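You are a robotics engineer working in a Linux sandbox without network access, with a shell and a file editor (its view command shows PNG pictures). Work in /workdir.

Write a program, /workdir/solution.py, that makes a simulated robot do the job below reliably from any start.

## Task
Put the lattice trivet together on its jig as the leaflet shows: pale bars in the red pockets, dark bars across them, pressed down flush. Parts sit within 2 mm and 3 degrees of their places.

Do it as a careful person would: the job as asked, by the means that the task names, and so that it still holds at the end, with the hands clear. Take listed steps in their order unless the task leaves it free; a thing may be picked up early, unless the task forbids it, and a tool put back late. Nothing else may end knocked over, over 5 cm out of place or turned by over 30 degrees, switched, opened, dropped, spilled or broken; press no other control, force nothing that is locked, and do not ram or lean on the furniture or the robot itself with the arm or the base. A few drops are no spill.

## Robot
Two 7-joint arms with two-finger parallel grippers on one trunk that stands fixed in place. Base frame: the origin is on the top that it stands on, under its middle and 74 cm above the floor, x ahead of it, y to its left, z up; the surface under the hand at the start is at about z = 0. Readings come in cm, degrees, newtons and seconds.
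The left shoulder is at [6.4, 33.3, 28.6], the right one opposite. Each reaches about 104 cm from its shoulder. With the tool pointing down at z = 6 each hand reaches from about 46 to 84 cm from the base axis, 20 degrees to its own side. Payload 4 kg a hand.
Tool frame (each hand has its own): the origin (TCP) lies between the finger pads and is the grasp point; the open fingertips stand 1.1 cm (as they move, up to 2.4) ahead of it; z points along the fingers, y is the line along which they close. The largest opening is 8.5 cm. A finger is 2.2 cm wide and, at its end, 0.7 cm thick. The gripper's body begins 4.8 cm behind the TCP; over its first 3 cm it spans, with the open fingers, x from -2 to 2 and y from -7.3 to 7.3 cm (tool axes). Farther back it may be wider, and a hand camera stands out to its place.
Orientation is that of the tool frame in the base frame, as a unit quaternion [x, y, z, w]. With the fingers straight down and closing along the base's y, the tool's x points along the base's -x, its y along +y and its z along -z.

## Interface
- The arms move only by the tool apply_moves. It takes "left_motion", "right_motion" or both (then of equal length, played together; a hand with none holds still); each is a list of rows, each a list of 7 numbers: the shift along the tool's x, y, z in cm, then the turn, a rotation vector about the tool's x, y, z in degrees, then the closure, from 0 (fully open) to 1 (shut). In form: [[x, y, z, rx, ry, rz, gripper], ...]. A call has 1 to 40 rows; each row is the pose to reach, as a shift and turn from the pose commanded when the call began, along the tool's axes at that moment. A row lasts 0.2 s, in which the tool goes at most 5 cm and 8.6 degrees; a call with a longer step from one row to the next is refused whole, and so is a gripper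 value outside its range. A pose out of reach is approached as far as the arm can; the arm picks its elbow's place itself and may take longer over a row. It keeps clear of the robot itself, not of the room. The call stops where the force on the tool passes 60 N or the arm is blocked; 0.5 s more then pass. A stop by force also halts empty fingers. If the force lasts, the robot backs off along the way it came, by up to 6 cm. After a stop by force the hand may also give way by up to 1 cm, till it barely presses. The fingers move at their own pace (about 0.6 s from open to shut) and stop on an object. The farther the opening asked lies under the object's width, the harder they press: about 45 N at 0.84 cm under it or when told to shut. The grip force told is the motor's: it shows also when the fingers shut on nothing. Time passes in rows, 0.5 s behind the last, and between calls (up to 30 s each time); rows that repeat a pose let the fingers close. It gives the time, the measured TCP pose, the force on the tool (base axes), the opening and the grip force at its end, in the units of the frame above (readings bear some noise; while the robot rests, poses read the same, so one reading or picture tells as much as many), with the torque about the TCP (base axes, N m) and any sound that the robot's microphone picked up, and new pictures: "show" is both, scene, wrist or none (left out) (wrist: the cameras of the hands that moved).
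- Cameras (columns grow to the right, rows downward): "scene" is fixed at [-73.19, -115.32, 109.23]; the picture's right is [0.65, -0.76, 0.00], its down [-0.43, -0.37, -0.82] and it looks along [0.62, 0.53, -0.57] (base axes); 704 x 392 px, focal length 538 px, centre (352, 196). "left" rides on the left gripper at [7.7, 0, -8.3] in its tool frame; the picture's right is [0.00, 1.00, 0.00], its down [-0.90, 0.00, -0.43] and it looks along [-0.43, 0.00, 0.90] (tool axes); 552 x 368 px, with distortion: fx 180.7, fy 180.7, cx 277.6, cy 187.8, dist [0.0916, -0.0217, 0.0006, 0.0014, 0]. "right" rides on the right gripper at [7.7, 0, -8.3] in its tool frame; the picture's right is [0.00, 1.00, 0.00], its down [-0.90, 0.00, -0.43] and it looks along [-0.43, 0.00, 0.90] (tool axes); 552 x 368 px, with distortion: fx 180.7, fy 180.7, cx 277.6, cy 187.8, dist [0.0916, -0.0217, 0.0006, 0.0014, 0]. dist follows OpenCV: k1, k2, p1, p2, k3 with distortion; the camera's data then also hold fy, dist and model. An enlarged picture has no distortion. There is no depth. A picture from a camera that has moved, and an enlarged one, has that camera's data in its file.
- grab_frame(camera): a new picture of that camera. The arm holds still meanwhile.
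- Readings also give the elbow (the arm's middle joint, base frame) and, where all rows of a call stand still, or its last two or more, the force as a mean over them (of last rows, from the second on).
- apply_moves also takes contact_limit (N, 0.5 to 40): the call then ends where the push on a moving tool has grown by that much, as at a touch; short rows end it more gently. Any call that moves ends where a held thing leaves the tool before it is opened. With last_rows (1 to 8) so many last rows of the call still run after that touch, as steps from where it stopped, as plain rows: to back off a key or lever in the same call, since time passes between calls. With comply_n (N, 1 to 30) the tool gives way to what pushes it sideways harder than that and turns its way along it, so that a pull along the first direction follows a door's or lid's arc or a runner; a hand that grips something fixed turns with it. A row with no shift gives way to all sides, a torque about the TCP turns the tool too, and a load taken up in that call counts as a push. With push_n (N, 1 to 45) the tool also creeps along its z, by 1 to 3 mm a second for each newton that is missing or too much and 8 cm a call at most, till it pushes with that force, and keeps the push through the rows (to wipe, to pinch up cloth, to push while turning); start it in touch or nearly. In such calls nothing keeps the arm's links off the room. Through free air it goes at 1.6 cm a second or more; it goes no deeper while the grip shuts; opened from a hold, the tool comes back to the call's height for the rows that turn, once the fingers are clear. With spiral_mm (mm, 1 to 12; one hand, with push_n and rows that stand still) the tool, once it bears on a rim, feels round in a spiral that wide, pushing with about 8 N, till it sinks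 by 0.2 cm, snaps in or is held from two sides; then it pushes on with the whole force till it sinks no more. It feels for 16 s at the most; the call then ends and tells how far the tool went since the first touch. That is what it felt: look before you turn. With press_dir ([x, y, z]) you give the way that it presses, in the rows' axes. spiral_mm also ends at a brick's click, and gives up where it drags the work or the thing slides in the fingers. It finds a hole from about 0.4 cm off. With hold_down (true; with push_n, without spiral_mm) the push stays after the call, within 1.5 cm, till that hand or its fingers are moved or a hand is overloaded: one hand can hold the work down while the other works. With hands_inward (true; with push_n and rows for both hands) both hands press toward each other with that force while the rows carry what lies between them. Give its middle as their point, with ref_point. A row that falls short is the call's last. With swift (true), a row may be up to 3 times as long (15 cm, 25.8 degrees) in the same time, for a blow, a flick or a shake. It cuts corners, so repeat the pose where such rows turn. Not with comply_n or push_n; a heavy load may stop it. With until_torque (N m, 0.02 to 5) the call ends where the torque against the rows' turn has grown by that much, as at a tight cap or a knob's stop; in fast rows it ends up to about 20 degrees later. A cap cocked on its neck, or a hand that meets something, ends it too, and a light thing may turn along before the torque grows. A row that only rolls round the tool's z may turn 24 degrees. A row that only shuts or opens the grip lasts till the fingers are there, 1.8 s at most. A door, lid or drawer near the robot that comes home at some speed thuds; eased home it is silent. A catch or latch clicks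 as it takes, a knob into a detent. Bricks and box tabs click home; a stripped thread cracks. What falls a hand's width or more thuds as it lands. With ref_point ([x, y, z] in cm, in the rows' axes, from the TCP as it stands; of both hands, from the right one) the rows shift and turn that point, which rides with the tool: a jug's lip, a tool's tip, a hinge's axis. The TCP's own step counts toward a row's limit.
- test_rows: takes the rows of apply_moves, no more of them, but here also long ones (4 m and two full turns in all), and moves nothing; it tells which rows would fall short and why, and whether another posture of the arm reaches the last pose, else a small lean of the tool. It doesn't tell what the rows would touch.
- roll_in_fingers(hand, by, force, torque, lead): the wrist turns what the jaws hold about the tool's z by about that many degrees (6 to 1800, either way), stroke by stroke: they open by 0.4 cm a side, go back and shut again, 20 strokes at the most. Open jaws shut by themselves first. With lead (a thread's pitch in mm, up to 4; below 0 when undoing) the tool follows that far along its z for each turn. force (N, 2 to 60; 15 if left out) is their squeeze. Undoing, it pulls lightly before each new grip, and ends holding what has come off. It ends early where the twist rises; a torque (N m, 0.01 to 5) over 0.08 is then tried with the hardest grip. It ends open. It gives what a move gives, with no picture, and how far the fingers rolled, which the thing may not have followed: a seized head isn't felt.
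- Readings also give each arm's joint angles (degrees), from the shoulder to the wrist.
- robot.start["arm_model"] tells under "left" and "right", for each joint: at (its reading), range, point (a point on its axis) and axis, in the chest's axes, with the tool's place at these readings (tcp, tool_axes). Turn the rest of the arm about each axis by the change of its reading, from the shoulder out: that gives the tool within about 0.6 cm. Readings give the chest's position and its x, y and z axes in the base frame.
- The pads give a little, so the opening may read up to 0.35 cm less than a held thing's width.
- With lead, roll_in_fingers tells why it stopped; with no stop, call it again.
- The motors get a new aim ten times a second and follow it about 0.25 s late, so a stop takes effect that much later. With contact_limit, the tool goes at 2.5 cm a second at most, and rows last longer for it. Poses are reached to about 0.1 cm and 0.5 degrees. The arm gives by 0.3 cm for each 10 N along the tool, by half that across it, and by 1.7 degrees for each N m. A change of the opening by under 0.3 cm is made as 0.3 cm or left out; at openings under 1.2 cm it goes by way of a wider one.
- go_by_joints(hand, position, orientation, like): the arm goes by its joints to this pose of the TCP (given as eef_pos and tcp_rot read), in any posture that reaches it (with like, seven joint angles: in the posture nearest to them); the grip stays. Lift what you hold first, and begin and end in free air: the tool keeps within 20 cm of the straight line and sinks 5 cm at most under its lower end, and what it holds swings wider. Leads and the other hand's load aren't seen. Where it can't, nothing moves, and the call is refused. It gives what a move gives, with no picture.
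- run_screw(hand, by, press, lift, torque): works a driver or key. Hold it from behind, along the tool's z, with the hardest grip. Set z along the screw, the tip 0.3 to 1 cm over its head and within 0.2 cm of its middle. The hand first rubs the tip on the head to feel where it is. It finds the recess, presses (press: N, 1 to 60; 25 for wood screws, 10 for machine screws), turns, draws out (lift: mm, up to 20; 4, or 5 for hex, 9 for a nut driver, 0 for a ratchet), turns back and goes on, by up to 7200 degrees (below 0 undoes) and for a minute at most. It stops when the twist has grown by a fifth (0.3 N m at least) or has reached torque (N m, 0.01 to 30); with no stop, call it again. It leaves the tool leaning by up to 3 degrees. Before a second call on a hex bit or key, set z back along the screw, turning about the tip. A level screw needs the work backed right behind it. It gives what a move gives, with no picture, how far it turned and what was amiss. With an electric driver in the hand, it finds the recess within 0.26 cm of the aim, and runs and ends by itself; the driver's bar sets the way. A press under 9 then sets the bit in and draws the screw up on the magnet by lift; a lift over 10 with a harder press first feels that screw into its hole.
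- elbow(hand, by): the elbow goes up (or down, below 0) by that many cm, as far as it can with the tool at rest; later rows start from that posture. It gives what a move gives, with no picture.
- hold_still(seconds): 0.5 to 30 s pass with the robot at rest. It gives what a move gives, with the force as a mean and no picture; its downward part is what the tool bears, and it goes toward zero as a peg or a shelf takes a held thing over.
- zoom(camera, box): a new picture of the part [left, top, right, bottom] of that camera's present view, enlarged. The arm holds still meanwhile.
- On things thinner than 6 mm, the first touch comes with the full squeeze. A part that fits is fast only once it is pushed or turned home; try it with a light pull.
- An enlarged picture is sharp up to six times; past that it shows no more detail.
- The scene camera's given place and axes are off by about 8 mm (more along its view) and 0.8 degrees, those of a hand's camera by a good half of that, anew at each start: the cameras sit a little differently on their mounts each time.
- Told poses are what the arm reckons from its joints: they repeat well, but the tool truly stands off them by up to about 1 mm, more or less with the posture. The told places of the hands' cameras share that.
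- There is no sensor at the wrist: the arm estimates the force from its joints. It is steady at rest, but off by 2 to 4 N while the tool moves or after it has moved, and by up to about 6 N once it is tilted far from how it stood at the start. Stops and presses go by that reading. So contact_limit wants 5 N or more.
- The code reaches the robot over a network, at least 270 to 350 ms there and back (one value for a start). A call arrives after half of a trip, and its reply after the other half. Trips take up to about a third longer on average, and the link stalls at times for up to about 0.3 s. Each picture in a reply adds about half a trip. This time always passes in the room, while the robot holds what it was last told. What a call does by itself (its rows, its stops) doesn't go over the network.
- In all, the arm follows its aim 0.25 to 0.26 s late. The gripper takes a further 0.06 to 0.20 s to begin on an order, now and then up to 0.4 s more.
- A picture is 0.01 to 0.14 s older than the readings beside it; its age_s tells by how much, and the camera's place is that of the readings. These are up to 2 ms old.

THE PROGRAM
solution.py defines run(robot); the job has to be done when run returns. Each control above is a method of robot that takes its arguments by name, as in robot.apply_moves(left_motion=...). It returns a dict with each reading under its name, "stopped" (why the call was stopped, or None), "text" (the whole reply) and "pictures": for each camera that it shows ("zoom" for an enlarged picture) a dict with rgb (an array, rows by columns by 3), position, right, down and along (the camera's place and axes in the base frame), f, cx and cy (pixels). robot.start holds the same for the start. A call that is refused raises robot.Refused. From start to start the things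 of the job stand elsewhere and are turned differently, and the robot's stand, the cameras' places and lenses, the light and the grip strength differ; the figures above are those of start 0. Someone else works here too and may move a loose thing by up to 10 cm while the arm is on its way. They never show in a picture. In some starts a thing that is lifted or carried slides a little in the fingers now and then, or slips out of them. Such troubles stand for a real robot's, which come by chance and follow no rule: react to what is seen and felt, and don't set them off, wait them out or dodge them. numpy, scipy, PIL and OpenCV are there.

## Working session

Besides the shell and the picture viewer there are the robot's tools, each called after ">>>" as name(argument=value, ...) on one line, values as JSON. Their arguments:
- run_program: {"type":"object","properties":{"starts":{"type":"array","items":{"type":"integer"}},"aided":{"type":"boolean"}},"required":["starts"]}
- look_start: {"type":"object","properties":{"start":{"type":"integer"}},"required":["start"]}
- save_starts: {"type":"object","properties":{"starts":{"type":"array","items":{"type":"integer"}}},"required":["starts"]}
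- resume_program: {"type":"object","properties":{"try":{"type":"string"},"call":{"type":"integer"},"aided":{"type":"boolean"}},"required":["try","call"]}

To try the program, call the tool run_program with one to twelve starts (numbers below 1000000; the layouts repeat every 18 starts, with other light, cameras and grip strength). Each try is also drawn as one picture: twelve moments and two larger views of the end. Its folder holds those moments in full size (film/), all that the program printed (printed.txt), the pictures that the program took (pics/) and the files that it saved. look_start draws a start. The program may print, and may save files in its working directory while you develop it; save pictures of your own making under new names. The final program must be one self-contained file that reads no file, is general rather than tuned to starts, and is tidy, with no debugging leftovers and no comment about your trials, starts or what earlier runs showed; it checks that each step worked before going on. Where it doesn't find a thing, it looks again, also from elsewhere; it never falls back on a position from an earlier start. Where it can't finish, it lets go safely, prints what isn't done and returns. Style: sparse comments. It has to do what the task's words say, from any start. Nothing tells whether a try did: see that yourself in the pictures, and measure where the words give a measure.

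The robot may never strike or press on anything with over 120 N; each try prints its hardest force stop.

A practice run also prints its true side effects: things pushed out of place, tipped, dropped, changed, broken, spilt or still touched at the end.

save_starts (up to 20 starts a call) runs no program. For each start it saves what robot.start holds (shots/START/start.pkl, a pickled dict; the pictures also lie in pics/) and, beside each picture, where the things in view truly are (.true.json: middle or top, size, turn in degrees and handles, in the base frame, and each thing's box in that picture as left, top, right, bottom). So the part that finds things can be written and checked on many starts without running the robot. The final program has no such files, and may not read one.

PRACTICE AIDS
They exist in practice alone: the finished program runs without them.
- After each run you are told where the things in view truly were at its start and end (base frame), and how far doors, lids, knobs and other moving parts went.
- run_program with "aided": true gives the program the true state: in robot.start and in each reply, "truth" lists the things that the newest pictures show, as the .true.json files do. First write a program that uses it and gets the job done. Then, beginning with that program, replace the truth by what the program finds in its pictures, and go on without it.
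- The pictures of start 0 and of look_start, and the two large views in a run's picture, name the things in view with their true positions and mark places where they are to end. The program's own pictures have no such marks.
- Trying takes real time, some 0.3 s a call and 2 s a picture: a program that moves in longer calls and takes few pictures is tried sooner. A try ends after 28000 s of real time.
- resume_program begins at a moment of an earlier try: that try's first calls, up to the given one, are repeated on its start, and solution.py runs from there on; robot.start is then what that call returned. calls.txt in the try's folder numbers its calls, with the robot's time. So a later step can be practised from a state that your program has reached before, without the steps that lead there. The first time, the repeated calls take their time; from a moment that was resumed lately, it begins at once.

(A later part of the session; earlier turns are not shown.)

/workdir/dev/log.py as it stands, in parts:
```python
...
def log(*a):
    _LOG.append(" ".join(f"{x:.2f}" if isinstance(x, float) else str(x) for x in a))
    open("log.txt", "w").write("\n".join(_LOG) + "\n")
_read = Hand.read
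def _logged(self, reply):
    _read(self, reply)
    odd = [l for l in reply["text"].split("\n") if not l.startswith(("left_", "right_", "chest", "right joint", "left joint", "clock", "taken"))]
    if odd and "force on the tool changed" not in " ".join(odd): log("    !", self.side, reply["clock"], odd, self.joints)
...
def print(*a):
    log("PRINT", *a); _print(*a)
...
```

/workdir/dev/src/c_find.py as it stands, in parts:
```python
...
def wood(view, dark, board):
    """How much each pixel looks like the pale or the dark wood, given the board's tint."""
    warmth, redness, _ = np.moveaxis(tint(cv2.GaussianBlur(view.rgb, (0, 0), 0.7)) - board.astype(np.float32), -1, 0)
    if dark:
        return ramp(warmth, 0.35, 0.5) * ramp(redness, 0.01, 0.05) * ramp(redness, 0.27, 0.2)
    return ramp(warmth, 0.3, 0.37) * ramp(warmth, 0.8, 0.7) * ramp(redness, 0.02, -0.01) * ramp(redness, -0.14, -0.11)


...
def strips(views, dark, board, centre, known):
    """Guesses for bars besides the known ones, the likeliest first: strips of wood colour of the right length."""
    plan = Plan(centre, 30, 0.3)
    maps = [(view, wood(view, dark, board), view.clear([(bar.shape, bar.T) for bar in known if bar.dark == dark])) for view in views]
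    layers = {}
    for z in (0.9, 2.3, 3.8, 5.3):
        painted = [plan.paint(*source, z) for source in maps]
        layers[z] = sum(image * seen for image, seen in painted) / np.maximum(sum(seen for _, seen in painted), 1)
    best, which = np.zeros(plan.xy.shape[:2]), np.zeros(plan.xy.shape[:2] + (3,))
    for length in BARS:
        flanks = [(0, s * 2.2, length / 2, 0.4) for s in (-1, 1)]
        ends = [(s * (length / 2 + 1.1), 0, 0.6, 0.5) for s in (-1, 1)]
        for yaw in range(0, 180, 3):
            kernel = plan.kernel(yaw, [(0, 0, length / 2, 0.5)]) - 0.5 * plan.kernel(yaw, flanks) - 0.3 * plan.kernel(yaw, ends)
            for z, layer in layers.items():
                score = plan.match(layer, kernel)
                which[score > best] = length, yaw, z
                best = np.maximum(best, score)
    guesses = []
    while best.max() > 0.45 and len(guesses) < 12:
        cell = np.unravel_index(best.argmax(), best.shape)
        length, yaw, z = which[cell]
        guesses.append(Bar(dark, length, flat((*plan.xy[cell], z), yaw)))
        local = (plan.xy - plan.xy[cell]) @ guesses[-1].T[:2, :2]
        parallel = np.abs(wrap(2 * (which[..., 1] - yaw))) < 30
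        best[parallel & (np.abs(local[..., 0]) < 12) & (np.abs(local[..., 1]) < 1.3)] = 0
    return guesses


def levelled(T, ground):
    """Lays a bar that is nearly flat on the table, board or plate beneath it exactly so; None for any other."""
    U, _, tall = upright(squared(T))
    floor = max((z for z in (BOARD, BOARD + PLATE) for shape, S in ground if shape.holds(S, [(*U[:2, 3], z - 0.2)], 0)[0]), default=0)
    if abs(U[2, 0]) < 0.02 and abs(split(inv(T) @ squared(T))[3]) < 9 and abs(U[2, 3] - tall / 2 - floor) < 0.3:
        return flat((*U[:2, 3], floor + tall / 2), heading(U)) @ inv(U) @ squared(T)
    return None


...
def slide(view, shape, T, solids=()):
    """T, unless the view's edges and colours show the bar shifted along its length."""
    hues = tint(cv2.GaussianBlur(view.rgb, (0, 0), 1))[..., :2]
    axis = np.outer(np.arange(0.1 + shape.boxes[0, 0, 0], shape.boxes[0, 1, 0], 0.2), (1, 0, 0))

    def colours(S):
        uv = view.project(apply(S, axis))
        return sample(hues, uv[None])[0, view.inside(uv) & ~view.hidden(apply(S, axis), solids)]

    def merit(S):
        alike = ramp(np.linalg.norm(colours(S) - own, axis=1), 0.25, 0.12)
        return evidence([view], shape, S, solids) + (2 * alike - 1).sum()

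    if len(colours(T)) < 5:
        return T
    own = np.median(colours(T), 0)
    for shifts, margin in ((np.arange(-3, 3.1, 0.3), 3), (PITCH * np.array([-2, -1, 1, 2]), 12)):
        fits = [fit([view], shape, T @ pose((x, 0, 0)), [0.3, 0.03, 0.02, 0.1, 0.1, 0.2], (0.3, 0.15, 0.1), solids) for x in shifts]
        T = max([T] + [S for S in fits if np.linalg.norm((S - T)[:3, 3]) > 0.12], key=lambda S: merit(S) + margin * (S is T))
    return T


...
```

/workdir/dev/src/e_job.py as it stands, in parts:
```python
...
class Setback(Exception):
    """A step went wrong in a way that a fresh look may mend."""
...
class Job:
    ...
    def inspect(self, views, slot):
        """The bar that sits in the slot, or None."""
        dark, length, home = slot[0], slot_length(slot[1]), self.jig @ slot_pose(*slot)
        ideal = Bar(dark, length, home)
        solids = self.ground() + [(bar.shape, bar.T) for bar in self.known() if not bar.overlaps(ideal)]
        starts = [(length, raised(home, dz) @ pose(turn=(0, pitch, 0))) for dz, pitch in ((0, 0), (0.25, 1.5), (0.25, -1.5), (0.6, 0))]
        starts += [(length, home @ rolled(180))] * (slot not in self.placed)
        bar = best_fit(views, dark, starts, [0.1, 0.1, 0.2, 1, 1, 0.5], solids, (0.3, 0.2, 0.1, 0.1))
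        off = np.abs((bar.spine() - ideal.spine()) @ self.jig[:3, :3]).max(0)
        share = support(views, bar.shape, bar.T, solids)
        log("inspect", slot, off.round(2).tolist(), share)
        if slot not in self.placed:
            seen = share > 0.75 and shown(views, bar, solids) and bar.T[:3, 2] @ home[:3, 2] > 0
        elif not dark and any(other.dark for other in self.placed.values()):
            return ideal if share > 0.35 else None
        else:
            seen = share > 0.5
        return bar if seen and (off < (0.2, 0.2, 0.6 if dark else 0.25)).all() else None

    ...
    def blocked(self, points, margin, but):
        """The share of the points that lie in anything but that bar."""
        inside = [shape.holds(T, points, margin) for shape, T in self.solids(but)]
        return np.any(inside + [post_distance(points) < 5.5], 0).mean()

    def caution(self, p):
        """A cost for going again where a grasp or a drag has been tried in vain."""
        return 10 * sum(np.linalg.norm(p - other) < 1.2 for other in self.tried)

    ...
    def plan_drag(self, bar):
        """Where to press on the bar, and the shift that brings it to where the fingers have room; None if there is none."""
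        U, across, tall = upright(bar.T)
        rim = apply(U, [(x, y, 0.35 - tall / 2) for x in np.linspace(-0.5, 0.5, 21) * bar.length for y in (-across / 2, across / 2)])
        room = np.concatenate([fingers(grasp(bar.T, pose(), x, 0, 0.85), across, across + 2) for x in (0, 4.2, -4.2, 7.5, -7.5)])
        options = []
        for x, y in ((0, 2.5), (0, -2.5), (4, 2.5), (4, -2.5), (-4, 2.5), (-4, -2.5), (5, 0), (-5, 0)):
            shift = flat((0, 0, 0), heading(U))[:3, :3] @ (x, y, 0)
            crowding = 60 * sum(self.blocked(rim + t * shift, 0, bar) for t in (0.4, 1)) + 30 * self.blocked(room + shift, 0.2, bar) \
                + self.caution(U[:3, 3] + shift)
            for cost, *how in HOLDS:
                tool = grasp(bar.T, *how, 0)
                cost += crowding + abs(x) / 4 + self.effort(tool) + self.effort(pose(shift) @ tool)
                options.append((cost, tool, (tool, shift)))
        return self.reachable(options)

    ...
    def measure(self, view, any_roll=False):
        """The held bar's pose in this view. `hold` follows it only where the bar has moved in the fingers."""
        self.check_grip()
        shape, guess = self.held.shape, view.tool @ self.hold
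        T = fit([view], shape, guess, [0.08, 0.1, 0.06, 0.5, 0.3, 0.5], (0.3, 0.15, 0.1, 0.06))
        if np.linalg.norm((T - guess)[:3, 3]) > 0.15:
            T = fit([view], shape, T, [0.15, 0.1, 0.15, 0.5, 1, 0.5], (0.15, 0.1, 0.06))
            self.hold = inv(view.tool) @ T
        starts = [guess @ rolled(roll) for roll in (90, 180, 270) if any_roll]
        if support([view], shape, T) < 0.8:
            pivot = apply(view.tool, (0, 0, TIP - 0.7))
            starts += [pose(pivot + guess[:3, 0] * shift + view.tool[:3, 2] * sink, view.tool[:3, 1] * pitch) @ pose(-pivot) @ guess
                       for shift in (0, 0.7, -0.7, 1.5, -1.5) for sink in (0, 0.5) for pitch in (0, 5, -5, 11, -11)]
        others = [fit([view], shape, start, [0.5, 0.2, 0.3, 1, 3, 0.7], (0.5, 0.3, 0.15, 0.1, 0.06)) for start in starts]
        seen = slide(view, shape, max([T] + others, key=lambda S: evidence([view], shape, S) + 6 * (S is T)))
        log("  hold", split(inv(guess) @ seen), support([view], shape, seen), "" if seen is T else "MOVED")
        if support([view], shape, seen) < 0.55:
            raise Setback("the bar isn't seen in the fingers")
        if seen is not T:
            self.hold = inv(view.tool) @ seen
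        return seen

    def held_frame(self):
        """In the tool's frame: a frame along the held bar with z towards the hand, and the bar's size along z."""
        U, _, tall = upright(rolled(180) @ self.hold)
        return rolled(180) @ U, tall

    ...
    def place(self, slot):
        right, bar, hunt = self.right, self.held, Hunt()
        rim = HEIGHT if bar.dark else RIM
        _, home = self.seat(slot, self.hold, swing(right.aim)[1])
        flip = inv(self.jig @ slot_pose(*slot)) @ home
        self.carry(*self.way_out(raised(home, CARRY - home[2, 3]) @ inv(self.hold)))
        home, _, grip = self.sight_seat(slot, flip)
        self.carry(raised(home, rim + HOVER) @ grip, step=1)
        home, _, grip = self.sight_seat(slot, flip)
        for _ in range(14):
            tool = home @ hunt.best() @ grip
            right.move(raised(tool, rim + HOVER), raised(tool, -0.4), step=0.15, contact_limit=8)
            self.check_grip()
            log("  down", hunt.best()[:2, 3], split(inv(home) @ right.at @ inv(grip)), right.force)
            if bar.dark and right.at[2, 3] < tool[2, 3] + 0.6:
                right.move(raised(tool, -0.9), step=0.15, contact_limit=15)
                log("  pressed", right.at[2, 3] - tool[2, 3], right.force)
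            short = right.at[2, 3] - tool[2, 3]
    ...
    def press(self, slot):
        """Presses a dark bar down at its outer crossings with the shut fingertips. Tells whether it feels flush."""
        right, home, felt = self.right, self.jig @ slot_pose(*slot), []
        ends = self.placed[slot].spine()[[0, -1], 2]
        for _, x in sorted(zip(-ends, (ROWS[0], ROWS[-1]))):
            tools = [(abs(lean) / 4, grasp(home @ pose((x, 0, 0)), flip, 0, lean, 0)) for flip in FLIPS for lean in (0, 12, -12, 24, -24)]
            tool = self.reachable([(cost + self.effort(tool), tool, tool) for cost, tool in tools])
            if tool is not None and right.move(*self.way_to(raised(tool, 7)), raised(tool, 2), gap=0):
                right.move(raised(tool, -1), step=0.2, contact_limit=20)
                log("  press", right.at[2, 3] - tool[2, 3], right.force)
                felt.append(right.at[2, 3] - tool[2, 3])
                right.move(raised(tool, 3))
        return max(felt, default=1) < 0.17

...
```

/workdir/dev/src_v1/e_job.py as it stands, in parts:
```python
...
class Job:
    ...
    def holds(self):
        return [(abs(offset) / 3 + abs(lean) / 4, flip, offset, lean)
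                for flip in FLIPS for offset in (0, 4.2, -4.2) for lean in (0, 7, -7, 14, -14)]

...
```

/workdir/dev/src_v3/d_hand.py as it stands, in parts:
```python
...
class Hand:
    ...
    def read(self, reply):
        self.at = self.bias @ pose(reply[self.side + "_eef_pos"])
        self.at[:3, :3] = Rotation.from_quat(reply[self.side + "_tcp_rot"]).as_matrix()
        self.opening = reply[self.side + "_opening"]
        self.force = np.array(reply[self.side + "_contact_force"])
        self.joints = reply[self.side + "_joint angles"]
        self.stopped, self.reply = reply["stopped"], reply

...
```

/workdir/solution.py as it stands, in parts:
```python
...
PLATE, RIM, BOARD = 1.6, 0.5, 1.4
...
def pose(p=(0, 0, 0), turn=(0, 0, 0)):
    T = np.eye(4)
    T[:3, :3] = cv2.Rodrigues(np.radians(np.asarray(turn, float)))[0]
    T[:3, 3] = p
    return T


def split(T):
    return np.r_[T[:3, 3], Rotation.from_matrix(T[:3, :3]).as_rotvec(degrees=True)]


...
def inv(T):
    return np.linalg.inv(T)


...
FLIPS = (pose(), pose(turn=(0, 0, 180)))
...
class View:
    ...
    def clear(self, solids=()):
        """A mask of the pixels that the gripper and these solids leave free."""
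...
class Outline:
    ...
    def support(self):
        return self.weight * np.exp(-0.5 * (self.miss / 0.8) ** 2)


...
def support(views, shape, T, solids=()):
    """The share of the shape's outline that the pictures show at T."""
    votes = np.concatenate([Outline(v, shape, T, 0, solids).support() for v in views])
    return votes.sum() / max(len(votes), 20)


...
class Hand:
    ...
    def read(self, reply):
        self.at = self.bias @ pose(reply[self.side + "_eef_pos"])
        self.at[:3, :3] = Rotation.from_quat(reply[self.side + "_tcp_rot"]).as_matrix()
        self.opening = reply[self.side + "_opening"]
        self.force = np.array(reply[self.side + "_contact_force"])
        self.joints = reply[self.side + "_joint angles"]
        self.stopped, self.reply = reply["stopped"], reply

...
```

```bash
cd /workdir && awk '/pick long dark bar \[ 47.24/{f=1} f' runs/024_start67/log.txt | sed 's/  */ /g; s/\[ /[/g' | cut -c1-170 | head -75
```

```text
 pick long dark bar [47.24 -14.36 2.1 -0. 0. 49.49] 90.00 [0. 0. 1.] 3.80
 sight [-0. 0. 0.05 -0. -0.06 -0. ] 0.96
 sight [0.02 0. -0.01 -0. -0.01 -0. ] 0.92
 hold [-0.06 0.07 0.02 -0.03 -0.05 -0.04] 0.97 
 hold [-0.06 0.06 0.02 -0.02 -0.02 -0.01] 0.93 
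 hold [0.3 0.01 -0. 0. 0.04 -0.11] 0.94 MOVED
 hold [-0. 0.01 0. 0. 0.02 0.04] 0.88 
 base [-0.03 0.04 -0. 0.04 -0. -0.05] miss [-0.17 -0.11 -2.75 0.17 -0.13 0.18]
 hold [-0. 0.01 0.01 0. 0. 0.05] 0.90 
 base [-0.02 0.04 0. 0.04 0. -0.08] miss [-0.21 -0.08 -1.78 0.14 -0.15 0.2 ]
 down [0. 0.] [-0.14 -0.12 -1.42 0.13 -0.25 0.11] [1.8 -0.9 2.9]
 hold [-0. 0. 0.01 0. -0.01 0.03] 0.81 
 base [0.01 0.04 -0. 0.02 0.02 -0.1 ] miss [-0.15 -0.1 -1.41 0.16 -0.18 0.12]
 down [0. -0.04] [-0.01 -0. -1.38 -0.24 0.06 0.06] [2.1 -1.3 1.2]
 hold [-0. 0. 0.01 0. -0.01 0.06] 0.86 
 base [0.02 0.02 -0. 0.03 -0.01 -0.13] miss [-0.01 -0.03 -1.39 -0.26 0.15 0.1 ]
 down [-0.12 0. ] [-0.11 0.04 -1.42 0.45 0.12 0.18] [1.2 -0.9 1.6]
 hold [-0. 0. 0.01 0. -0.01 0.05] 0.88 
 base [-0.01 0.02 0.01 0.04 -0.01 -0.11] miss [-0.11 -0.01 -1.42 0.41 0.25 0.11]
 down [0.06 -0.02] [0.03 -0.11 -1.82 -0.26 0.08 -0.44] [0.6 -1.5 -0.3]
 hold [-0. 0.01 -0. 0. 0.03 0.11] 0.88 
 base [-0.02 0.04 0.01 0.02 -0. -0.11] miss [0.04 -0.11 -1.82 -0.34 0.17 -0.32]
 down [-0.16 0. ] [-0.14 0.07 -1.42 0.08 -0.13 0.09] [2.5 1.5 1.4]
 hold [-0. 0. 0.01 0. -0.01 0.09] 0.90 
 base [-0.02 0.05 0.03 0.01 0. -0.11] miss [-0.14 0.06 -1.41 0.08 -0.18 0.16]
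 down [-0.16 0. ] [-0.18 -0.05 -1.4 0.13 -0.29 0.12] [2.1 -0.4 1.1]
 hold [-0. 0. 0.01 0. -0.01 0.08] 0.87 
 base [-0. 0.03 0.01 0.02 0. -0.08] miss [-0.19 -0.03 -1.4 0.07 -0.19 0.18]
 down [-0.14 -0.02] [-0.15 0.04 -1.42 -0.21 -0.05 0.1 ] [1.2 -0.6 2. ]
 hold [-0. 0. 0.01 0. -0.01 0.09] 0.90 
 base [-0. 0.03 0.01 0.03 0. -0.08] miss [-0.14 0.04 -1.41 -0.32 0.08 0.2 ]
 down [-0.14 -0.02] [-0.08 -0.1 -1.43 -0.03 0.41 0.15] [0.4 -0.7 0.5]
 hold [-0. 0.01 0.01 0. -0. 0.05] 0.86 
 base [0.01 -0.01 -0.01 0.04 0. 0.02] miss [-0.14 -0.07 -1.42 -0.05 0.55 0.22]
 down [-0.14 -0.02] [-0.21 0.03 -1.42 0.13 -0.25 -0.31] [1.2 1.2 1.2]
 hold [-0. 0. 0.01 0. -0.01 0.08] 0.89 
 base [0.01 0.04 0. 0.05 0. -0.06] miss [-0.15 0.04 -1.41 0.1 -0.17 -0.31]
 down [-0.14 -0.02] [-0.15 0. -1.4 -0.21 -0.01 0.15] [1.2 0. 1.9]
 hold [-0. 0. 0.01 0. -0.01 0.09] 0.89 
 base [-0.01 0.01 0.01 0.03 0.03 -0.05] miss [-0.16 -0.02 -1.41 -0.28 0.11 0.23]
 down [-0.12 -0.02] [-0.07 -0.03 -1.4 0.39 0.08 0.17] [1.4 0. 1.4]
 hold [-0. 0.01 0.01 0. -0.01 0.09] 0.87 
 base [0. 0.03 0. 0.03 0.01 -0.08] miss [-0.04 -0.01 -1.42 0.34 0.22 0.17]
 down [-0.12 -0.02] [-0.16 -0. -1.41 -0.2 -0.03 -0.36] [2.8 -1.9 1.8]
 hold [-0. 0. 0.01 0. -0.02 0.09] 0.87 
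 base [-0. 0.04 0.01 0. 0.01 -0.07] miss [-0.14 -0.01 -1.41 -0.34 0.05 -0.3 ]
 down [-0.12 -0.02] [-0.09 0.02 -1.41 -0.2 -0.07 0.16] [2.8 -0.3 1.7]
 hold [-0. 0. 0.01 0. -0.01 0.09] 0.89 
 base [-0. 0.03 -0.01 0.02 -0. -0.08] miss [-0.12 0.03 -1.41 -0.33 0.08 0.21]
 down [-0.12 -0.04] [-0.09 -0.1 -1.44 0.36 0.07 0.15] [1.8 -0.7 2.5]
 hold [-0. 0.01 0.01 0. 0. 0.04] 0.84 
 base [0.01 -0.02 0.01 0.03 -0.02 -0.12] miss [-0.14 -0.07 -1.43 0.33 0.23 0.08]
PRINT Setback: the long dark bar won't go in
 set down [-0.09 -0. -0.03 -0.04 -0.06 -0.12] [23.39 9.22 2.3 166.1 68.83 0.04]
posture [52.4, 34.3, -22.8, 100.2, 16.9, 49.1, -37.8]
bars [23. 9. 2.] 4 4 long dark[23.4 9.3 2.3 45.1]-180
inspect (False, 2.1) [0.01, 0.07, 0.02] 0.89
inspect (False, -2.1) [0.01, 0.02, 0.08] 0.87
inspect (False, 6.3) [0.0, 0.05, 0.06] 0.90
inspect (False, -6.3) [0.04, 0.04, 0.04] 0.87
inspect (True, 2.1) [0.02, 0.12, 0.09] 0.35
inspect (True, -2.1) [0.03, 0.12, 0.16] 0.31
inspect (True, 6.3) [0.03, 0.07, 0.11] 0.37
inspect (True, -6.3) [0.04, 0.04, 0.27] 0.27
posture [33.2, 41.3, -21.9, 78.6, 11.7, 83.0, -11.2]
plan 0.00 [23.42 9.26 4.18] (array([-0., -0., -0.]), np.float64(45.11183397481975)) twist -23.09
 pick long dark bar [23.42 9.26 2.3 0. -0. 45.11] -180.00 [0. 0. 1.4] 3.40
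 sight [0.03 0.04 0. 0. -0. 0.04] 0.97
 sight [-0.04 -0.01 0. 0. -0. 0.03] 0.97
 hold [0.01 0.02 -0.02 0.01 0.06 -0.17] 0.98 
 hold [-0.02 0.02 0. 0.01 0.01 -0.12] 0.94 
 base [0.03 0.05 0.02 0. -0.01 -0.06] miss [0.02 0.02 -3.26 0.07 0.09 0.04]
 hold [0.02 0.02 -0. 0.01 0.01 -0.09] 0.92 
 base [0.02 0.03 -0.01 -0. -0.01 -0.03] miss [-0.02 -0. -2.31 0.1 0.09 0.09]
 down [0. 0.] [0.02 -0.02 -0.02 0.07 0.05 0.09] [0.5 -0.7 3.4]
```

```bash
cd /workdir && python3 - <<'EOF'
import glob,collections
c=collections.Counter()
for f in glob.glob('runs/02*/log.txt'):
    n=0
    for l in open(f):
        if l.startswith('  down'): n+=1
        elif l.startswith('  corner'): c[n]+=1; n=0
        elif l.startswith('PRINT') or l.startswith(' pick'): n=0
print(sorted(c.items()))
import re
ys=[]
for f in glob.glob('runs/02*/log.txt'):
    for l in open(f):
        if l.startswith('  hold'):
            v=re.findall(r'-?\d+\.\d*',l); 
            if abs(float(v[1]))>0.25: print(f,l.strip())
EOF
grep -n "log(" dev/src/*.py | cut -c1-110
```

```text
[(1, 187), (2, 15), (3, 1), (4, 1)]
runs/022_start59/log.txt hold [ 0.05  0.3  -0.03 -0.06 -0.42  0.05] 0.95 MOVED
runs/022_start57/log.txt hold [  0.07   1.56   0.02   0.14   0.03 -10.1 ] 0.83 MOVED
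runs/022_start57/log.txt hold [ 0.13  0.93  0.06  0.    0.08 -7.15] 0.92 MOVED
runs/024_start67/log.txt hold [ 1.45 -1.19 -0.02 -0.   -0.23 -1.14] 0.60 MOVED
runs/022_start55/log.txt hold [ 0.07  0.63  0.01  0.07 -0.01 -1.97] 0.91 MOVED
runs/022_start55/log.txt hold [-0.03 -0.28 -0.02 -0.05 -0.09  3.08] 0.87 MOVED
runs/024_start66/log.txt hold [ 0.03  0.41  0.03  0.05 -0.06  2.23] 0.98 MOVED
runs/021_start52/log.txt hold [0.04 0.29 0.02 0.07 0.07 3.32] 0.85 MOVED
dev/src/c_find.py:29:    r, g, b = np.moveaxis(np.log(rgb + 8), -1, 0)
dev/src/e_job.py:88:            log("jig", score, split(jig), right.fix)
dev/src/e_job.py:110:        log("bars", centre.round(), len(self.loose), len(self.placed), *[str(b).replace("
dev/src/e_job.py:130:        log("inspect", slot, off.round(2).tolist(), share)
dev/src/e_job.py:235:                log("plan", cost, split(tool)[:3], swing(tool), "twist", self.right.twist
dev/src/e_job.py:269:            log("  touch", right.at[2, 3] - tool[2, 3], shift)
dev/src/e_job.py:272:                log("  dragged", right.at[:3, 3] - tool[:3, 3], right.force)
dev/src/e_job.py:278:        log(" pick", bar, split(upright(bar.T)[0]), roll_of(bar.T), np.array(how[1:]), ga
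dev/src/e_job.py:286:            log("  sight", split(inv(bar.T) @ T), support([view], bar.shape, T, self.soli
dev/src/e_job.py:332:        log("  hold", split(inv(guess) @ seen), support([view], shape, seen), "" if seen 
dev/src/e_job.py:405:        log("  base", split(inv(self.jig) @ base), "miss", split(inv(home) @ seen))
dev/src/e_job.py:421:            log("  down", hunt.best()[:2, 3], split(inv(home) @ right.at @ inv(grip)), ri
dev/src/e_job.py:424:                log("  pressed", right.at[2, 3] - tool[2, 3], right.force)
dev/src/e_job.py:430:                log("  corner", (right.at[:3, 3] - tool[:3, 3]) @ self.jig[:3, :3], right
dev/src/e_job.py:451:                log("  press", right.at[2, 3] - tool[2, 3], right.force)
dev/src/e_job.py:475:        log("  set down", split(inv(tool) @ right.at), split(bar.T))
dev/src/e_job.py:506:        log("posture", right.joints)
dev/src/e_job.py:520:        log("jig", _, split(self.jig), self.right.fix)
```

```bash
cd /workdir/dev && python3 - <<'EOF'
p='src/e_job.py'; s=open(p).read()
s=s.replace("for _ in range(14):","for _ in range(8):")
old='''        if support([view], shape, seen) < 0.55:
            raise Setback("the bar isn't seen in the fingers")
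        if seen is not T:
            self.hold = inv(view.tool) @ seen
'''
new='''        hold = inv(view.tool) @ seen
        off_centre = abs(np.cross(hold[:3, 0], hold[:3, 3])[2])
        if support([view], shape, seen) < 0.55 or off_centre > 0.6:
            raise Setback("the bar isn't seen in the fingers")
        if seen is not T:
            self.hold = hold
'''
assert old in s
s=s.replace(old,new)
open(p,'w').write(s)
EOF
cat > final.sh <<'EOF'
#!/bin/bash
cd /workdir/dev; cat src/[a-e]*.py | grep -v '^ *log(' > ../solution.py
EOF
chmod +x final.sh; ./final.sh; cd ..; python3 - <<'EOF'
import ast,collections
src=open('solution.py').read(); t=ast.parse(src)
names=collections.Counter()
for n in ast.walk(t):
    if isinstance(n,ast.Name) and isinstance(n.ctx,ast.Load): names[n.id]+=1
    if isinstance(n,ast.Attribute) and isinstance(n.ctx,ast.Load): names[n.attr]+=1
for n in ast.walk(t):
    if isinstance(n,(ast.FunctionDef,ast.ClassDef)) and not names[n.name] and not n.name.startswith('__'): print('unused def',n.name)
    if isinstance(n,ast.Attribute) and isinstance(n.ctx,ast.Store) and not names[n.attr]: print('unused attr',n.attr)
    if isinstance(n,ast.FunctionDef):
        st={x.id for x in ast.walk(n) if isinstance(x,ast.Name) and isinstance(x.ctx,ast.Store)}|{a.arg for a in n.args.args}
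        ld={x.id for x in ast.walk(n) if isinstance(x,ast.Name) and isinstance(x.ctx,ast.Load)}
        if st-ld-{'_'}: print('unused local',n.name,st-ld-{'_'})
for n in t.body:
    if isinstance(n,ast.Assign):
        for x in ast.walk(n):
            if isinstance(x,ast.Name) and isinstance(x.ctx,ast.Store) and not names[x.id]: print('unused const',x.id)
L=src.split('\n'); print(len(L), max(map(len,L)), sum(len(l)>130 for l in L))
for i,l in enumerate(L):
    if len(l)>130 or '#' in l: print(i+1,len(l),l.strip()[:100])
EOF
```

```text
unused def run
unused attr force
1263 138 8
443 133 maps = [(view, wood(view, dark, board), view.clear([(bar.shape, bar.T) for bar in known if bar.dark 
472 134 floor = max((z for z in (BOARD, BOARD + PLATE) for shape, S in ground if shape.holds(S, [(*U[:2, 3],
504 132 fits = [fit([view], shape, T @ pose((x, 0, 0)), [0.3, 0.03, 0.02, 0.1, 0.1, 0.2], (0.3, 0.15, 0.1), 
738 13 # Looking
798 135 starts = [(length, raised(home, dz) @ pose(turn=(0, pitch, 0))) for dz, pitch in ((0, 0), (0.25, 1.5
827 14 # Planning
890 133 rim = apply(U, [(x, y, 0.35 - tall / 2) for x in np.linspace(-0.5, 0.5, 21) * bar.length for y in (-
895 134 crowding = 60 * sum(self.blocked(rim + t * shift, 0, bar) for t in (0.4, 1)) + 30 * self.blocked(roo
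929 14 # Handling
995 132 starts += [pose(pivot + guess[:3, 0] * shift + view.tool[:3, 2] * sink, view.tool[:3, 1] * pitch) @ 
1092 108 # Pushed into the same corner of their pockets, the pale bars lie in line for the dark ones.
1111 138 tools = [(abs(lean) / 4, grasp(home @ pose((x, 0, 0)), flip, 0, lean, 0)) for flip in FLIPS for lean
1159 13 # The job
```

```bash
cd /workdir/dev && python3 - <<'EOF'
def rep(p,pairs):
    s=open(p).read()
    for a,b in pairs:
        assert s.count(a)==1,(p,a)
        s=s.replace(a,b)
    open(p,'w').write(s)
rep('src/d_hand.py',[('        self.force = np.array(reply[self.side + "_contact_force"])\n','')])
rep('log.py',[('    _read(self, reply)\n','    _read(self, reply); self.force = np.array(reply[self.side + "_contact_force"])\n')])
rep('src/c_find.py',[
('    maps = [(view, wood(view, dark, board), view.clear([(bar.shape, bar.T) for bar in known if bar.dark == dark])) for view in views]\n',
 '    taken = [(bar.shape, bar.T) for bar in known if bar.dark == dark]\n    maps = [(view, wood(view, dark, board), view.clear(taken)) for view in views]\n'),
('    floor = max((z for z in (BOARD, BOARD + PLATE) for shape, S in ground if shape.holds(S, [(*U[:2, 3], z - 0.2)], 0)[0]), default=0)\n',
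 '    floor = max((z for z in (BOARD, BOARD + PLATE) for shape, S in ground\n                 if shape.holds(S, [(*U[:2, 3], z - 0.2)], 0)[0]), default=0)\n'),
('(0.3, 0.15, 0.1), solids) for x in shifts]\n','(0.3, 0.15, 0.1), solids)\n                for x in shifts]\n'),
])
rep('src/e_job.py',[
('(0, pitch, 0))) for dz, pitch in ((0, 0), (0.25, 1.5)','(0, pitch, 0)))\n                  for dz, pitch in ((0, 0), (0.25, 1.5)'),
('* bar.length for y in (-across / 2, across / 2)])','* bar.length\n                        for y in (-across / 2, across / 2)])'),
(''' for t in (0.4, 1)) + 30 * self.blocked(room + shift, 0.2, bar) \\
                + self.caution(U[:3, 3] + shift)''',''' for t in (0.4, 1)) \\
                + 30 * self.blocked(room + shift, 0.2, bar) + self.caution(U[:3, 3] + shift)'''),
('''view.tool[:3, 1] * pitch) @ pose(-pivot) @ guess
                       for shift''','''view.tool[:3, 1] * pitch)
                       @ pose(-pivot) @ guess
                       for shift'''),
('flip, 0, lean, 0)) for flip in FLIPS for lean in (0, 12, -12, 24, -24)]','flip, 0, lean, 0))\n                     for flip in FLIPS for lean in (0, 12, -12, 24, -24)]'),
])
EOF
./final.sh; cd ..; python3 -c "
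import ast;s=open('solution.py').read();ast.parse(s);print(max(map(len,s.split('\n'))), s.count('open('), s.count('truth'))"; cp solution.py dev/final_v1.py; md5sum solution.py
```

```text
129 0 0
db72416ae4eb0e07ba03cc4686808e4f  solution.py
```

>>> run_program(starts=[108,109,110,111,112,113,114,115,116])

```text
start 108: the program ran to its end; ended at 447 s after 232 calls; force stops 0; side effects: none; picture: runs/025_start108/film.png
truly, at the start (base frame, cm): short maple bar middle [22.7, 2.0, 2.3], turned -90.0 degrees; long maple bar middle [15.8, 10.7, 2.3], turned 97.0 degrees; long maple bar middle [34.6, 6.0, 2.3], turned -103.0 degrees; short maple bar middle [27.9, 2.0, 2.3], turned -90.0 degrees; short walnut bar middle [26.0, -43.7, 2.3], turned 0.0 degrees; long walnut bar middle [26.0, -38.5, 2.3], turned 0.0 degrees; long walnut bar middle [26.0, -54.1, 2.3], turned 0.0 degrees; short walnut bar middle [26.0, -48.9, 2.3], turned 0.0 degrees; orange t-shirt middle [65.0, -64.8, 4.3], its own corners (two of the hem, then the upper outer ends) [[54.4, -62.6, 0.8], [76.5, -59.8, 1.7], [71.0, -65.3, 0.7], [61.6, -65.2, 0.7]], the middle of its top edge [74.5, -67.6, 0.8], 17% lying open; plywood crate middle [65.0, -64.0, 2.8], turned 180.0 degrees; trivet leaflet middle [63.9, -25.9, 13.3], turned -97.0 degrees; folded orange t-shirt middle [60.2, 23.0, 3.1], turned 91.0 degrees; trivet jig middle [28.0, -22.0, 2.5], turned -90.0 degrees; trivet board middle [30.0, -22.0, 1.1], turned -90.0 degrees
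truly, at the end (base frame, cm): short maple bar middle [34.2, -21.9, 3.9], turned -90.0 degrees; long maple bar middle [30.0, -21.9, 3.9], turned 90.0 degrees; long maple bar middle [25.8, -21.9, 3.9], turned -90.0 degrees; short maple bar middle [21.6, -21.9, 3.9], turned -90.0 degrees; short walnut bar middle [27.9, -15.6, 3.9], turned 0.0 degrees; long walnut bar middle [27.9, -19.8, 3.9], turned 0.0 degrees; long walnut bar middle [27.9, -24.0, 3.9], turned 0.0 degrees; short walnut bar middle [27.9, -28.2, 3.9], turned 0.0 degrees; trivet jig middle [28.0, -22.0, 2.5], turned -90.0 degrees; trivet board middle [30.0, -22.0, 1.1], turned -90.0 degrees; truck chassis middle [31.0, 55.0, 18.5], turned 92.0 degrees; truck chassis middle [39.5, 55.0, 18.5], turned 93.0 degrees; truck chassis middle [31.0, 55.0, 16.7], turned 91.0 degrees; truck chassis middle [39.5, 55.0, 16.7], turned 90.0 degrees; truck chassis middle [31.0, 55.0, 14.9], turned 92.0 degrees; truck chassis middle [39.5, 55.0, 14.9], turned 90.0 degrees
Setback: the long pale bar is no longer where it was
The trivet is put together.

start 109: the program ran to its end; ended at 412 s after 214 calls; force stops 0; side effects: none; picture: runs/025_start109/film.png
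truly, at the start (base frame, cm): short maple bar middle [24.2, 0.1, 2.3], turned 48.0 degrees; long maple bar middle [10.2, 6.5, 2.3], turned 143.0 degrees; long maple bar middle [16.5, 17.6, 2.3], turned 90.0 degrees; short maple bar middle [32.6, 20.6, 2.3], turned 110.0 degrees; short walnut bar middle [52.8, -23.1, 2.3], turned 45.0 degrees; long walnut bar middle [49.1, -19.4, 2.3], turned 45.0 degrees; long walnut bar middle [60.2, -30.5, 2.3], turned 45.0 degrees; short walnut bar middle [56.5, -26.8, 2.3], turned 45.0 degrees; trivet leaflet middle [65.1, 14.9, 13.3], turned -46.0 degrees; trivet jig middle [38.9, -6.4, 2.5], turned -45.0 degrees; trivet board middle [40.3, -4.9, 1.1], turned -45.0 degrees
truly, at the end (base frame, cm): short maple bar middle [34.4, -10.8, 3.9], turned -45.0 degrees; long maple bar middle [37.4, -7.9, 3.9], turned 135.0 degrees; long maple bar middle [40.4, -4.9, 3.9], turned 135.0 degrees; short maple bar middle [43.3, -1.9, 3.9], turned 135.0 degrees; short walnut bar middle [34.4, -1.9, 3.9], turned 45.0 degrees; long walnut bar middle [37.4, -4.9, 3.9], turned 45.0 degrees; long walnut bar middle [40.4, -7.8, 3.9], turned 45.0 degrees; short walnut bar middle [43.3, -10.8, 3.9], turned 45.0 degrees; trivet jig middle [38.9, -6.3, 2.5], turned -45.0 degrees; trivet board middle [40.3, -4.9, 1.1], turned -45.0 degrees; folded orange t-shirt middle [29.8, 48.2, 3.1], turned 136.0 degrees; trivet leaflet middle [65.1, 14.9, 13.3], turned -46.0 degrees; folded orange t-shirt middle [28.7, 48.1, 1.0], turned 134.0 degrees; toy mallet middle [47.6, 54.8, 1.7], turned 135.0 degrees
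The trivet is put together.

start 110: the program ran to its end; ended at 399 s after 217 calls; force stops 0; side effects: none; picture: runs/025_start110/film.png
truly, at the start (base frame, cm): short maple bar middle [22.7, 2.0, 2.3], turned -90.0 degrees; long maple bar middle [17.5, 2.0, 2.3], turned -90.0 degrees; long maple bar middle [41.0, 6.1, 2.3], turned 18.0 degrees; short maple bar middle [27.9, 2.0, 2.3], turned -90.0 degrees; short walnut bar middle [26.0, -43.7, 2.3], turned 0.0 degrees; long walnut bar middle [26.0, -38.5, 2.3], turned 0.0 degrees; long walnut bar middle [26.0, -54.1, 2.3], turned 0.0 degrees; short walnut bar middle [26.0, -48.9, 2.3], turned 0.0 degrees; orange t-shirt middle [65.0, -64.8, 4.3], its own corners (two of the hem, then the upper outer ends) [[54.4, -62.6, 0.8], [76.5, -59.8, 1.7], [71.0, -65.3, 0.7], [61.6, -65.2, 0.7]], the middle of its top edge [74.5, -67.6, 0.8], 17% lying open; plywood crate middle [65.0, -64.0, 2.8], turned 180.0 degrees; trivet leaflet middle [59.8, -24.6, 13.3], turned -89.0 degrees; folded orange t-shirt middle [60.2, 23.0, 3.1], turned 91.0 degrees; trivet jig middle [28.0, -22.0, 2.5], turned -90.0 degrees; trivet board middle [30.0, -22.0, 1.1], turned -90.0 degrees; folded orange t-shirt middle [59.3, 23.7, 1.0], turned 89.0 degrees
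truly, at the end (base frame, cm): short maple bar middle [34.3, -22.0, 3.9], turned -90.0 degrees; long maple bar middle [25.9, -22.0, 3.9], turned -90.0 degrees; long maple bar middle [30.1, -22.0, 3.9], turned 90.0 degrees; short maple bar middle [21.7, -22.0, 3.9], turned -90.0 degrees; short walnut bar middle [28.0, -15.7, 3.9], turned 0.0 degrees; long walnut bar middle [28.0, -19.9, 3.9], turned 0.0 degrees; long walnut bar middle [27.9, -24.1, 3.9], turned 0.0 degrees; short walnut bar middle [28.0, -28.3, 3.9], turned 0.0 degrees; trivet jig middle [28.0, -22.0, 2.5], turned -90.0 degrees; trivet board middle [30.0, -22.0, 1.1], turned -90.0 degrees; trivet leaflet middle [59.8, -24.6, 13.3], turned -89.0 degrees; packing cloth middle [59.9, 63.1, 14.1], its own corners [[73.5, 47.5, 14.1], [73.7, 77.5, 14.1], [47.3, 78.3, 14.1], [47.1, 48.2, 14.1]], 100% lying open
The trivet is put together.

start 111: the program ran to its end; ended at 411 s after 213 calls; force stops 0; side effects: none; picture: runs/025_start111/film.png
truly, at the start (base frame, cm): short maple bar middle [27.7, 2.0, 2.3], turned -90.0 degrees; long maple bar middle [22.5, 2.0, 2.3], turned -90.0 degrees; long maple bar middle [35.4, 5.0, 2.3], turned 72.0 degrees; short maple bar middle [46.6, 6.0, 2.3], turned 83.0 degrees; short walnut bar middle [31.0, -43.7, 2.3], turned 0.0 degrees; long walnut bar middle [31.0, -38.5, 2.3], turned 0.0 degrees; long walnut bar middle [31.0, -54.1, 2.3], turned 0.0 degrees; short walnut bar middle [31.0, -48.9, 2.3], turned 0.0 degrees; orange t-shirt middle [70.0, -64.8, 4.3], its own corners (two of the hem, then the upper outer ends) [[59.4, -62.6, 0.8], [81.5, -59.8, 1.7], [76.0, -65.3, 0.7], [66.6, -65.2, 0.7]], the middle of its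 top edge [79.5, -67.6, 0.8], 17% lying open; plywood crate middle [70.0, -64.0, 2.8], turned 180.0 degrees; trivet jig middle [33.0, -22.0, 2.5], turned -90.0 degrees; trivet leaflet middle [66.0, -26.7, 13.3], turned -88.0 degrees; trivet board middle [35.0, -22.0, 1.1], turned -90.0 degrees
truly, at the end (base frame, cm): short maple bar middle [26.6, -22.0, 3.9], turned -90.0 degrees; long maple bar middle [30.8, -22.0, 3.9], turned -90.0 degrees; long maple bar middle [35.0, -22.0, 3.9], turned 90.0 degrees; short maple bar middle [39.2, -21.9, 3.9], turned 90.0 degrees; short walnut bar middle [32.9, -15.7, 3.9], turned 0.0 degrees; long walnut bar middle [32.9, -19.9, 3.9], turned 0.0 degrees; long walnut bar middle [32.9, -24.1, 3.9], turned 0.0 degrees; short walnut bar middle [32.9, -28.3, 3.9], turned 0.0 degrees; trivet jig middle [33.0, -22.0, 2.5], turned -90.0 degrees; trivet board middle [35.0, -22.0, 1.1], turned -90.0 degrees; trivet leaflet middle [66.0, -26.7, 13.3], turned -88.0 degrees; packing cloth middle [64.9, 63.1, 14.1], its own corners [[78.5, 47.4, 14.1], [78.7, 77.5, 14.1], [52.3, 78.3, 14.1], [52.1, 48.2, 14.1]], 100% lying open
The trivet is put together.

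start 112: the program ran to its end; ended at 453 s after 236 calls; force stops 0; side effects: none; picture: runs/025_start112/film.png
truly, at the start (base frame, cm): short maple bar middle [14.6, 10.4, 2.3], turned -45.0 degrees; long maple bar middle [4.5, 13.5, 2.3], turned 139.0 degrees; long maple bar middle [21.1, 23.8, 2.3], turned 102.0 degrees; short maple bar middle [18.3, 14.1, 2.3], turned -45.0 degrees; short walnut bar middle [49.3, -19.6, 2.3], turned 45.0 degrees; long walnut bar middle [45.6, -15.9, 2.3], turned 45.0 degrees; long walnut bar middle [56.6, -26.9, 2.3], turned 45.0 degrees; short walnut bar middle [53.0, -23.3, 2.3], turned 45.0 degrees; trivet leaflet middle [60.0, 22.0, 13.3], turned -47.0 degrees; trivet jig middle [35.4, -2.8, 2.5], turned -45.0 degrees; trivet board middle [36.8, -1.4, 1.1], turned -45.0 degrees
truly, at the end (base frame, cm): short maple bar middle [39.7, 1.6, 3.9], turned -45.0 degrees; long maple bar middle [36.8, -1.3, 3.9], turned 135.0 degrees; long maple bar middle [33.8, -4.3, 3.9], turned 135.0 degrees; short maple bar middle [30.8, -7.3, 3.9], turned -45.0 degrees; short walnut bar middle [30.8, 1.6, 3.9], turned 45.0 degrees; long walnut bar middle [33.8, -1.3, 3.9], turned 45.0 degrees; long walnut bar middle [36.8, -4.3, 3.9], turned 45.0 degrees; short walnut bar middle [39.7, -7.3, 3.9], turned 45.0 degrees; trivet jig middle [35.3, -2.8, 2.5], turned -45.0 degrees; trivet board middle [36.8, -1.4, 1.1], turned -45.0 degrees; folded orange t-shirt middle [26.3, 51.8, 3.1], turned 136.0 degrees; trivet leaflet middle [60.0, 22.0, 13.3], turned -47.0 degrees; folded orange t-shirt middle [25.1, 51.6, 1.0], turned 134.0 degrees; toy mallet middle [44.0, 58.3, 1.7], turned 135.0 degrees
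Setback: the short pale bar is no longer where it was
The trivet is put together.

start 113: the program ran to its end; ended at 417 s after 214 calls; force stops 0; side effects: none; picture: runs/025_start113/film.png
truly, at the start (base frame, cm): short maple bar middle [14.6, 10.4, 2.3], turned -45.0 degrees; long maple bar middle [11.0, 6.7, 2.3], turned -45.0 degrees; long maple bar middle [24.7, 20.2, 2.3], turned 98.0 degrees; short maple bar middle [18.3, 14.1, 2.3], turned -45.0 degrees; short walnut bar middle [49.3, -19.6, 2.3], turned 45.0 degrees; long walnut bar middle [45.6, -15.9, 2.3], turned 45.0 degrees; long walnut bar middle [56.6, -26.9, 2.3], turned 45.0 degrees; short walnut bar middle [53.0, -23.3, 2.3], turned 45.0 degrees; trivet leaflet middle [57.0, 26.5, 13.3], turned -49.0 degrees; trivet jig middle [35.4, -2.8, 2.5], turned -45.0 degrees; trivet board middle [36.8, -1.4, 1.1], turned -45.0 degrees
truly, at the end (base frame, cm): short maple bar middle [39.8, 1.7, 3.9], turned -45.0 degrees; long maple bar middle [36.8, -1.3, 3.9], turned -45.0 degrees; long maple bar middle [33.9, -4.2, 3.9], turned 135.0 degrees; short maple bar middle [30.9, -7.2, 3.9], turned -45.0 degrees; short walnut bar middle [30.9, 1.7, 3.9], turned 45.0 degrees; long walnut bar middle [33.9, -1.3, 3.9], turned 45.0 degrees; long walnut bar middle [36.8, -4.3, 3.9], turned 45.0 degrees; short walnut bar middle [39.8, -7.2, 3.9], turned 45.0 degrees; trivet jig middle [35.4, -2.8, 2.5], turned -45.0 degrees; trivet board middle [36.8, -1.4, 1.1], turned -45.0 degrees; folded orange t-shirt middle [26.3, 51.8, 3.1], turned 136.0 degrees; folded orange t-shirt middle [25.1, 51.6, 1.0], turned 134.0 degrees; toy mallet middle [44.0, 58.3, 1.7], turned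 135.0 degrees; trivet leaflet middle [57.0, 26.5, 13.3], turned -49.0 degrees
The trivet is put together.

start 114: the program ran to its end; ended at 411 s after 218 calls; force stops 0; side effects: none; picture: runs/025_start114/film.png
truly, at the start (base frame, cm): short maple bar middle [14.6, 10.4, 2.3], turned -45.0 degrees; long maple bar middle [11.0, 6.7, 2.3], turned -45.0 degrees; long maple bar middle [22.8, 26.9, 2.3], turned -58.0 degrees; short maple bar middle [18.3, 14.1, 2.3], turned -45.0 degrees; short walnut bar middle [49.3, -19.6, 2.3], turned 45.0 degrees; long walnut bar middle [45.6, -15.9, 2.3], turned 45.0 degrees; long walnut bar middle [56.6, -26.9, 2.3], turned 45.0 degrees; short walnut bar middle [53.0, -23.3, 2.3], turned 45.0 degrees; trivet leaflet middle [57.6, 18.2, 13.3], turned -44.0 degrees; trivet board middle [36.8, -1.4, 1.1], turned -45.0 degrees; trivet jig middle [35.4, -2.8, 2.5], turned -45.0 degrees; folded orange t-shirt middle [26.3, 51.8, 3.1], turned 136.0 degrees; folded orange t-shirt middle [25.1, 51.6, 1.0], turned 134.0 degrees
truly, at the end (base frame, cm): short maple bar middle [39.7, 1.7, 3.9], turned -45.0 degrees; long maple bar middle [33.8, -4.3, 3.9], turned -45.0 degrees; long maple bar middle [36.7, -1.3, 3.9], turned -45.0 degrees; short maple bar middle [30.8, -7.3, 3.9], turned -45.0 degrees; short walnut bar middle [30.8, 1.7, 3.9], turned 45.0 degrees; long walnut bar middle [33.8, -1.3, 3.9], turned 45.0 degrees; long walnut bar middle [36.7, -4.3, 3.9], turned 45.0 degrees; short walnut bar middle [39.7, -7.2, 3.9], turned 45.0 degrees; trivet jig middle [35.3, -2.8, 2.5], turned -45.0 degrees; trivet board middle [36.8, -1.4, 1.1], turned -45.0 degrees; trivet leaflet middle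 [57.6, 18.2, 13.3], turned -44.0 degrees; folded orange t-shirt middle [26.3, 51.8, 3.1], turned 136.0 degrees; folded orange t-shirt middle [25.1, 51.6, 1.0], turned 134.0 degrees; toy mallet middle [44.0, 58.3, 1.7], turned 135.0 degrees
The trivet is put together.

start 115: the program ran to its end; ended at 500 s after 256 calls; force stops 0; side effects: none; picture: runs/025_start115/film.png
truly, at the start (base frame, cm): short maple bar middle [14.6, 10.4, 2.3], turned -45.0 degrees; long maple bar middle [11.0, 6.7, 2.3], turned -45.0 degrees; long maple bar middle [26.6, 22.9, 2.3], turned 150.0 degrees; short maple bar middle [18.3, 14.1, 2.3], turned -45.0 degrees; short walnut bar middle [49.3, -19.6, 2.3], turned 45.0 degrees; long walnut bar middle [45.6, -15.9, 2.3], turned 45.0 degrees; long walnut bar middle [56.6, -26.9, 2.3], turned 45.0 degrees; short walnut bar middle [53.0, -23.3, 2.3], turned 45.0 degrees; trivet leaflet middle [60.4, 23.3, 13.3], turned -42.0 degrees; trivet jig middle [35.4, -2.8, 2.5], turned -45.0 degrees; trivet board middle [36.8, -1.4, 1.1], turned -45.0 degrees
truly, at the end (base frame, cm): short maple bar middle [39.8, 1.6, 3.9], turned -45.0 degrees; long maple bar middle [36.8, -1.3, 3.9], turned -45.0 degrees; long maple bar middle [33.8, -4.3, 3.9], turned 135.0 degrees; short maple bar middle [30.9, -7.3, 3.9], turned -45.0 degrees; short walnut bar middle [30.9, 1.6, 3.9], turned 45.0 degrees; long walnut bar middle [33.8, -1.4, 3.9], turned 45.0 degrees; long walnut bar middle [36.8, -4.3, 3.9], turned 45.0 degrees; short walnut bar middle [39.8, -7.3, 3.9], turned 45.0 degrees; trivet jig middle [35.3, -2.8, 2.5], turned -45.0 degrees; trivet board middle [36.8, -1.4, 1.1], turned -45.0 degrees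; trivet leaflet middle [60.4, 23.3, 13.3], turned -42.0 degrees; folded orange t-shirt middle [26.3, 51.8, 3.1], turned 136.0 degrees; folded orange t-shirt middle [25.1, 51.6, 1.0], turned 134.0 degrees; toy mallet middle [44.0, 58.3, 1.7], turned 135.0 degrees
Setback: the long pale bar is no longer where it was
The trivet is put together.

start 116: the program ran to its end; ended at 423 s after 215 calls; force stops 0; side effects: none; picture: runs/025_start116/film.png
truly, at the start (base frame, cm): short maple bar middle [17.3, 11.8, 2.3], turned -40.0 degrees; long maple bar middle [16.6, -9.7, 0.9], turned 145.0 degrees; long maple bar middle [22.0, 17.7, 2.3], turned -45.0 degrees; short maple bar middle [29.0, 23.9, 2.3], turned 98.0 degrees; short walnut bar middle [49.3, -19.6, 2.3], turned 45.0 degrees; long walnut bar middle [45.6, -15.9, 2.3], turned 45.0 degrees; long walnut bar middle [56.6, -26.9, 2.3], turned 45.0 degrees; short walnut bar middle [53.0, -23.3, 2.3], turned 45.0 degrees; trivet leaflet middle [63.1, 21.5, 13.3], turned -54.0 degrees; trivet board middle [36.8, -1.4, 1.1], turned -45.0 degrees; trivet jig middle [35.4, -2.8, 2.5], turned -45.0 degrees; folded orange t-shirt middle [26.3, 51.8, 3.1], turned 136.0 degrees
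truly, at the end (base frame, cm): short maple bar middle [30.9, -7.3, 3.9], turned -45.0 degrees; long maple bar middle [33.8, -4.3, 3.9], turned 135.0 degrees; long maple bar middle [36.8, -1.3, 3.9], turned -45.0 degrees; short maple bar middle [39.8, 1.6, 3.9], turned 135.0 degrees; short walnut bar middle [30.9, 1.6, 3.9], turned 45.0 degrees; long walnut bar middle [33.8, -1.4, 3.9], turned 45.0 degrees; long walnut bar middle [36.8, -4.3, 3.9], turned 45.0 degrees; short walnut bar middle [39.8, -7.3, 3.9], turned 45.0 degrees; trivet jig middle [35.3, -2.8, 2.5], turned -45.0 degrees; trivet board middle [36.8, -1.4, 1.1], turned -45.0 degrees; folded orange t-shirt middle [26.3, 51.8, 3.1], turned 136.0 degrees; folded orange t-shirt middle [25.1, 51.6, 1.0], turned 134.0 degrees; toy mallet middle [44.1, 58.3, 1.7], turned 135.0 degrees; trivet leaflet middle [63.1, 21.5, 13.3], turned -54.0 degrees
The trivet is put together.
```

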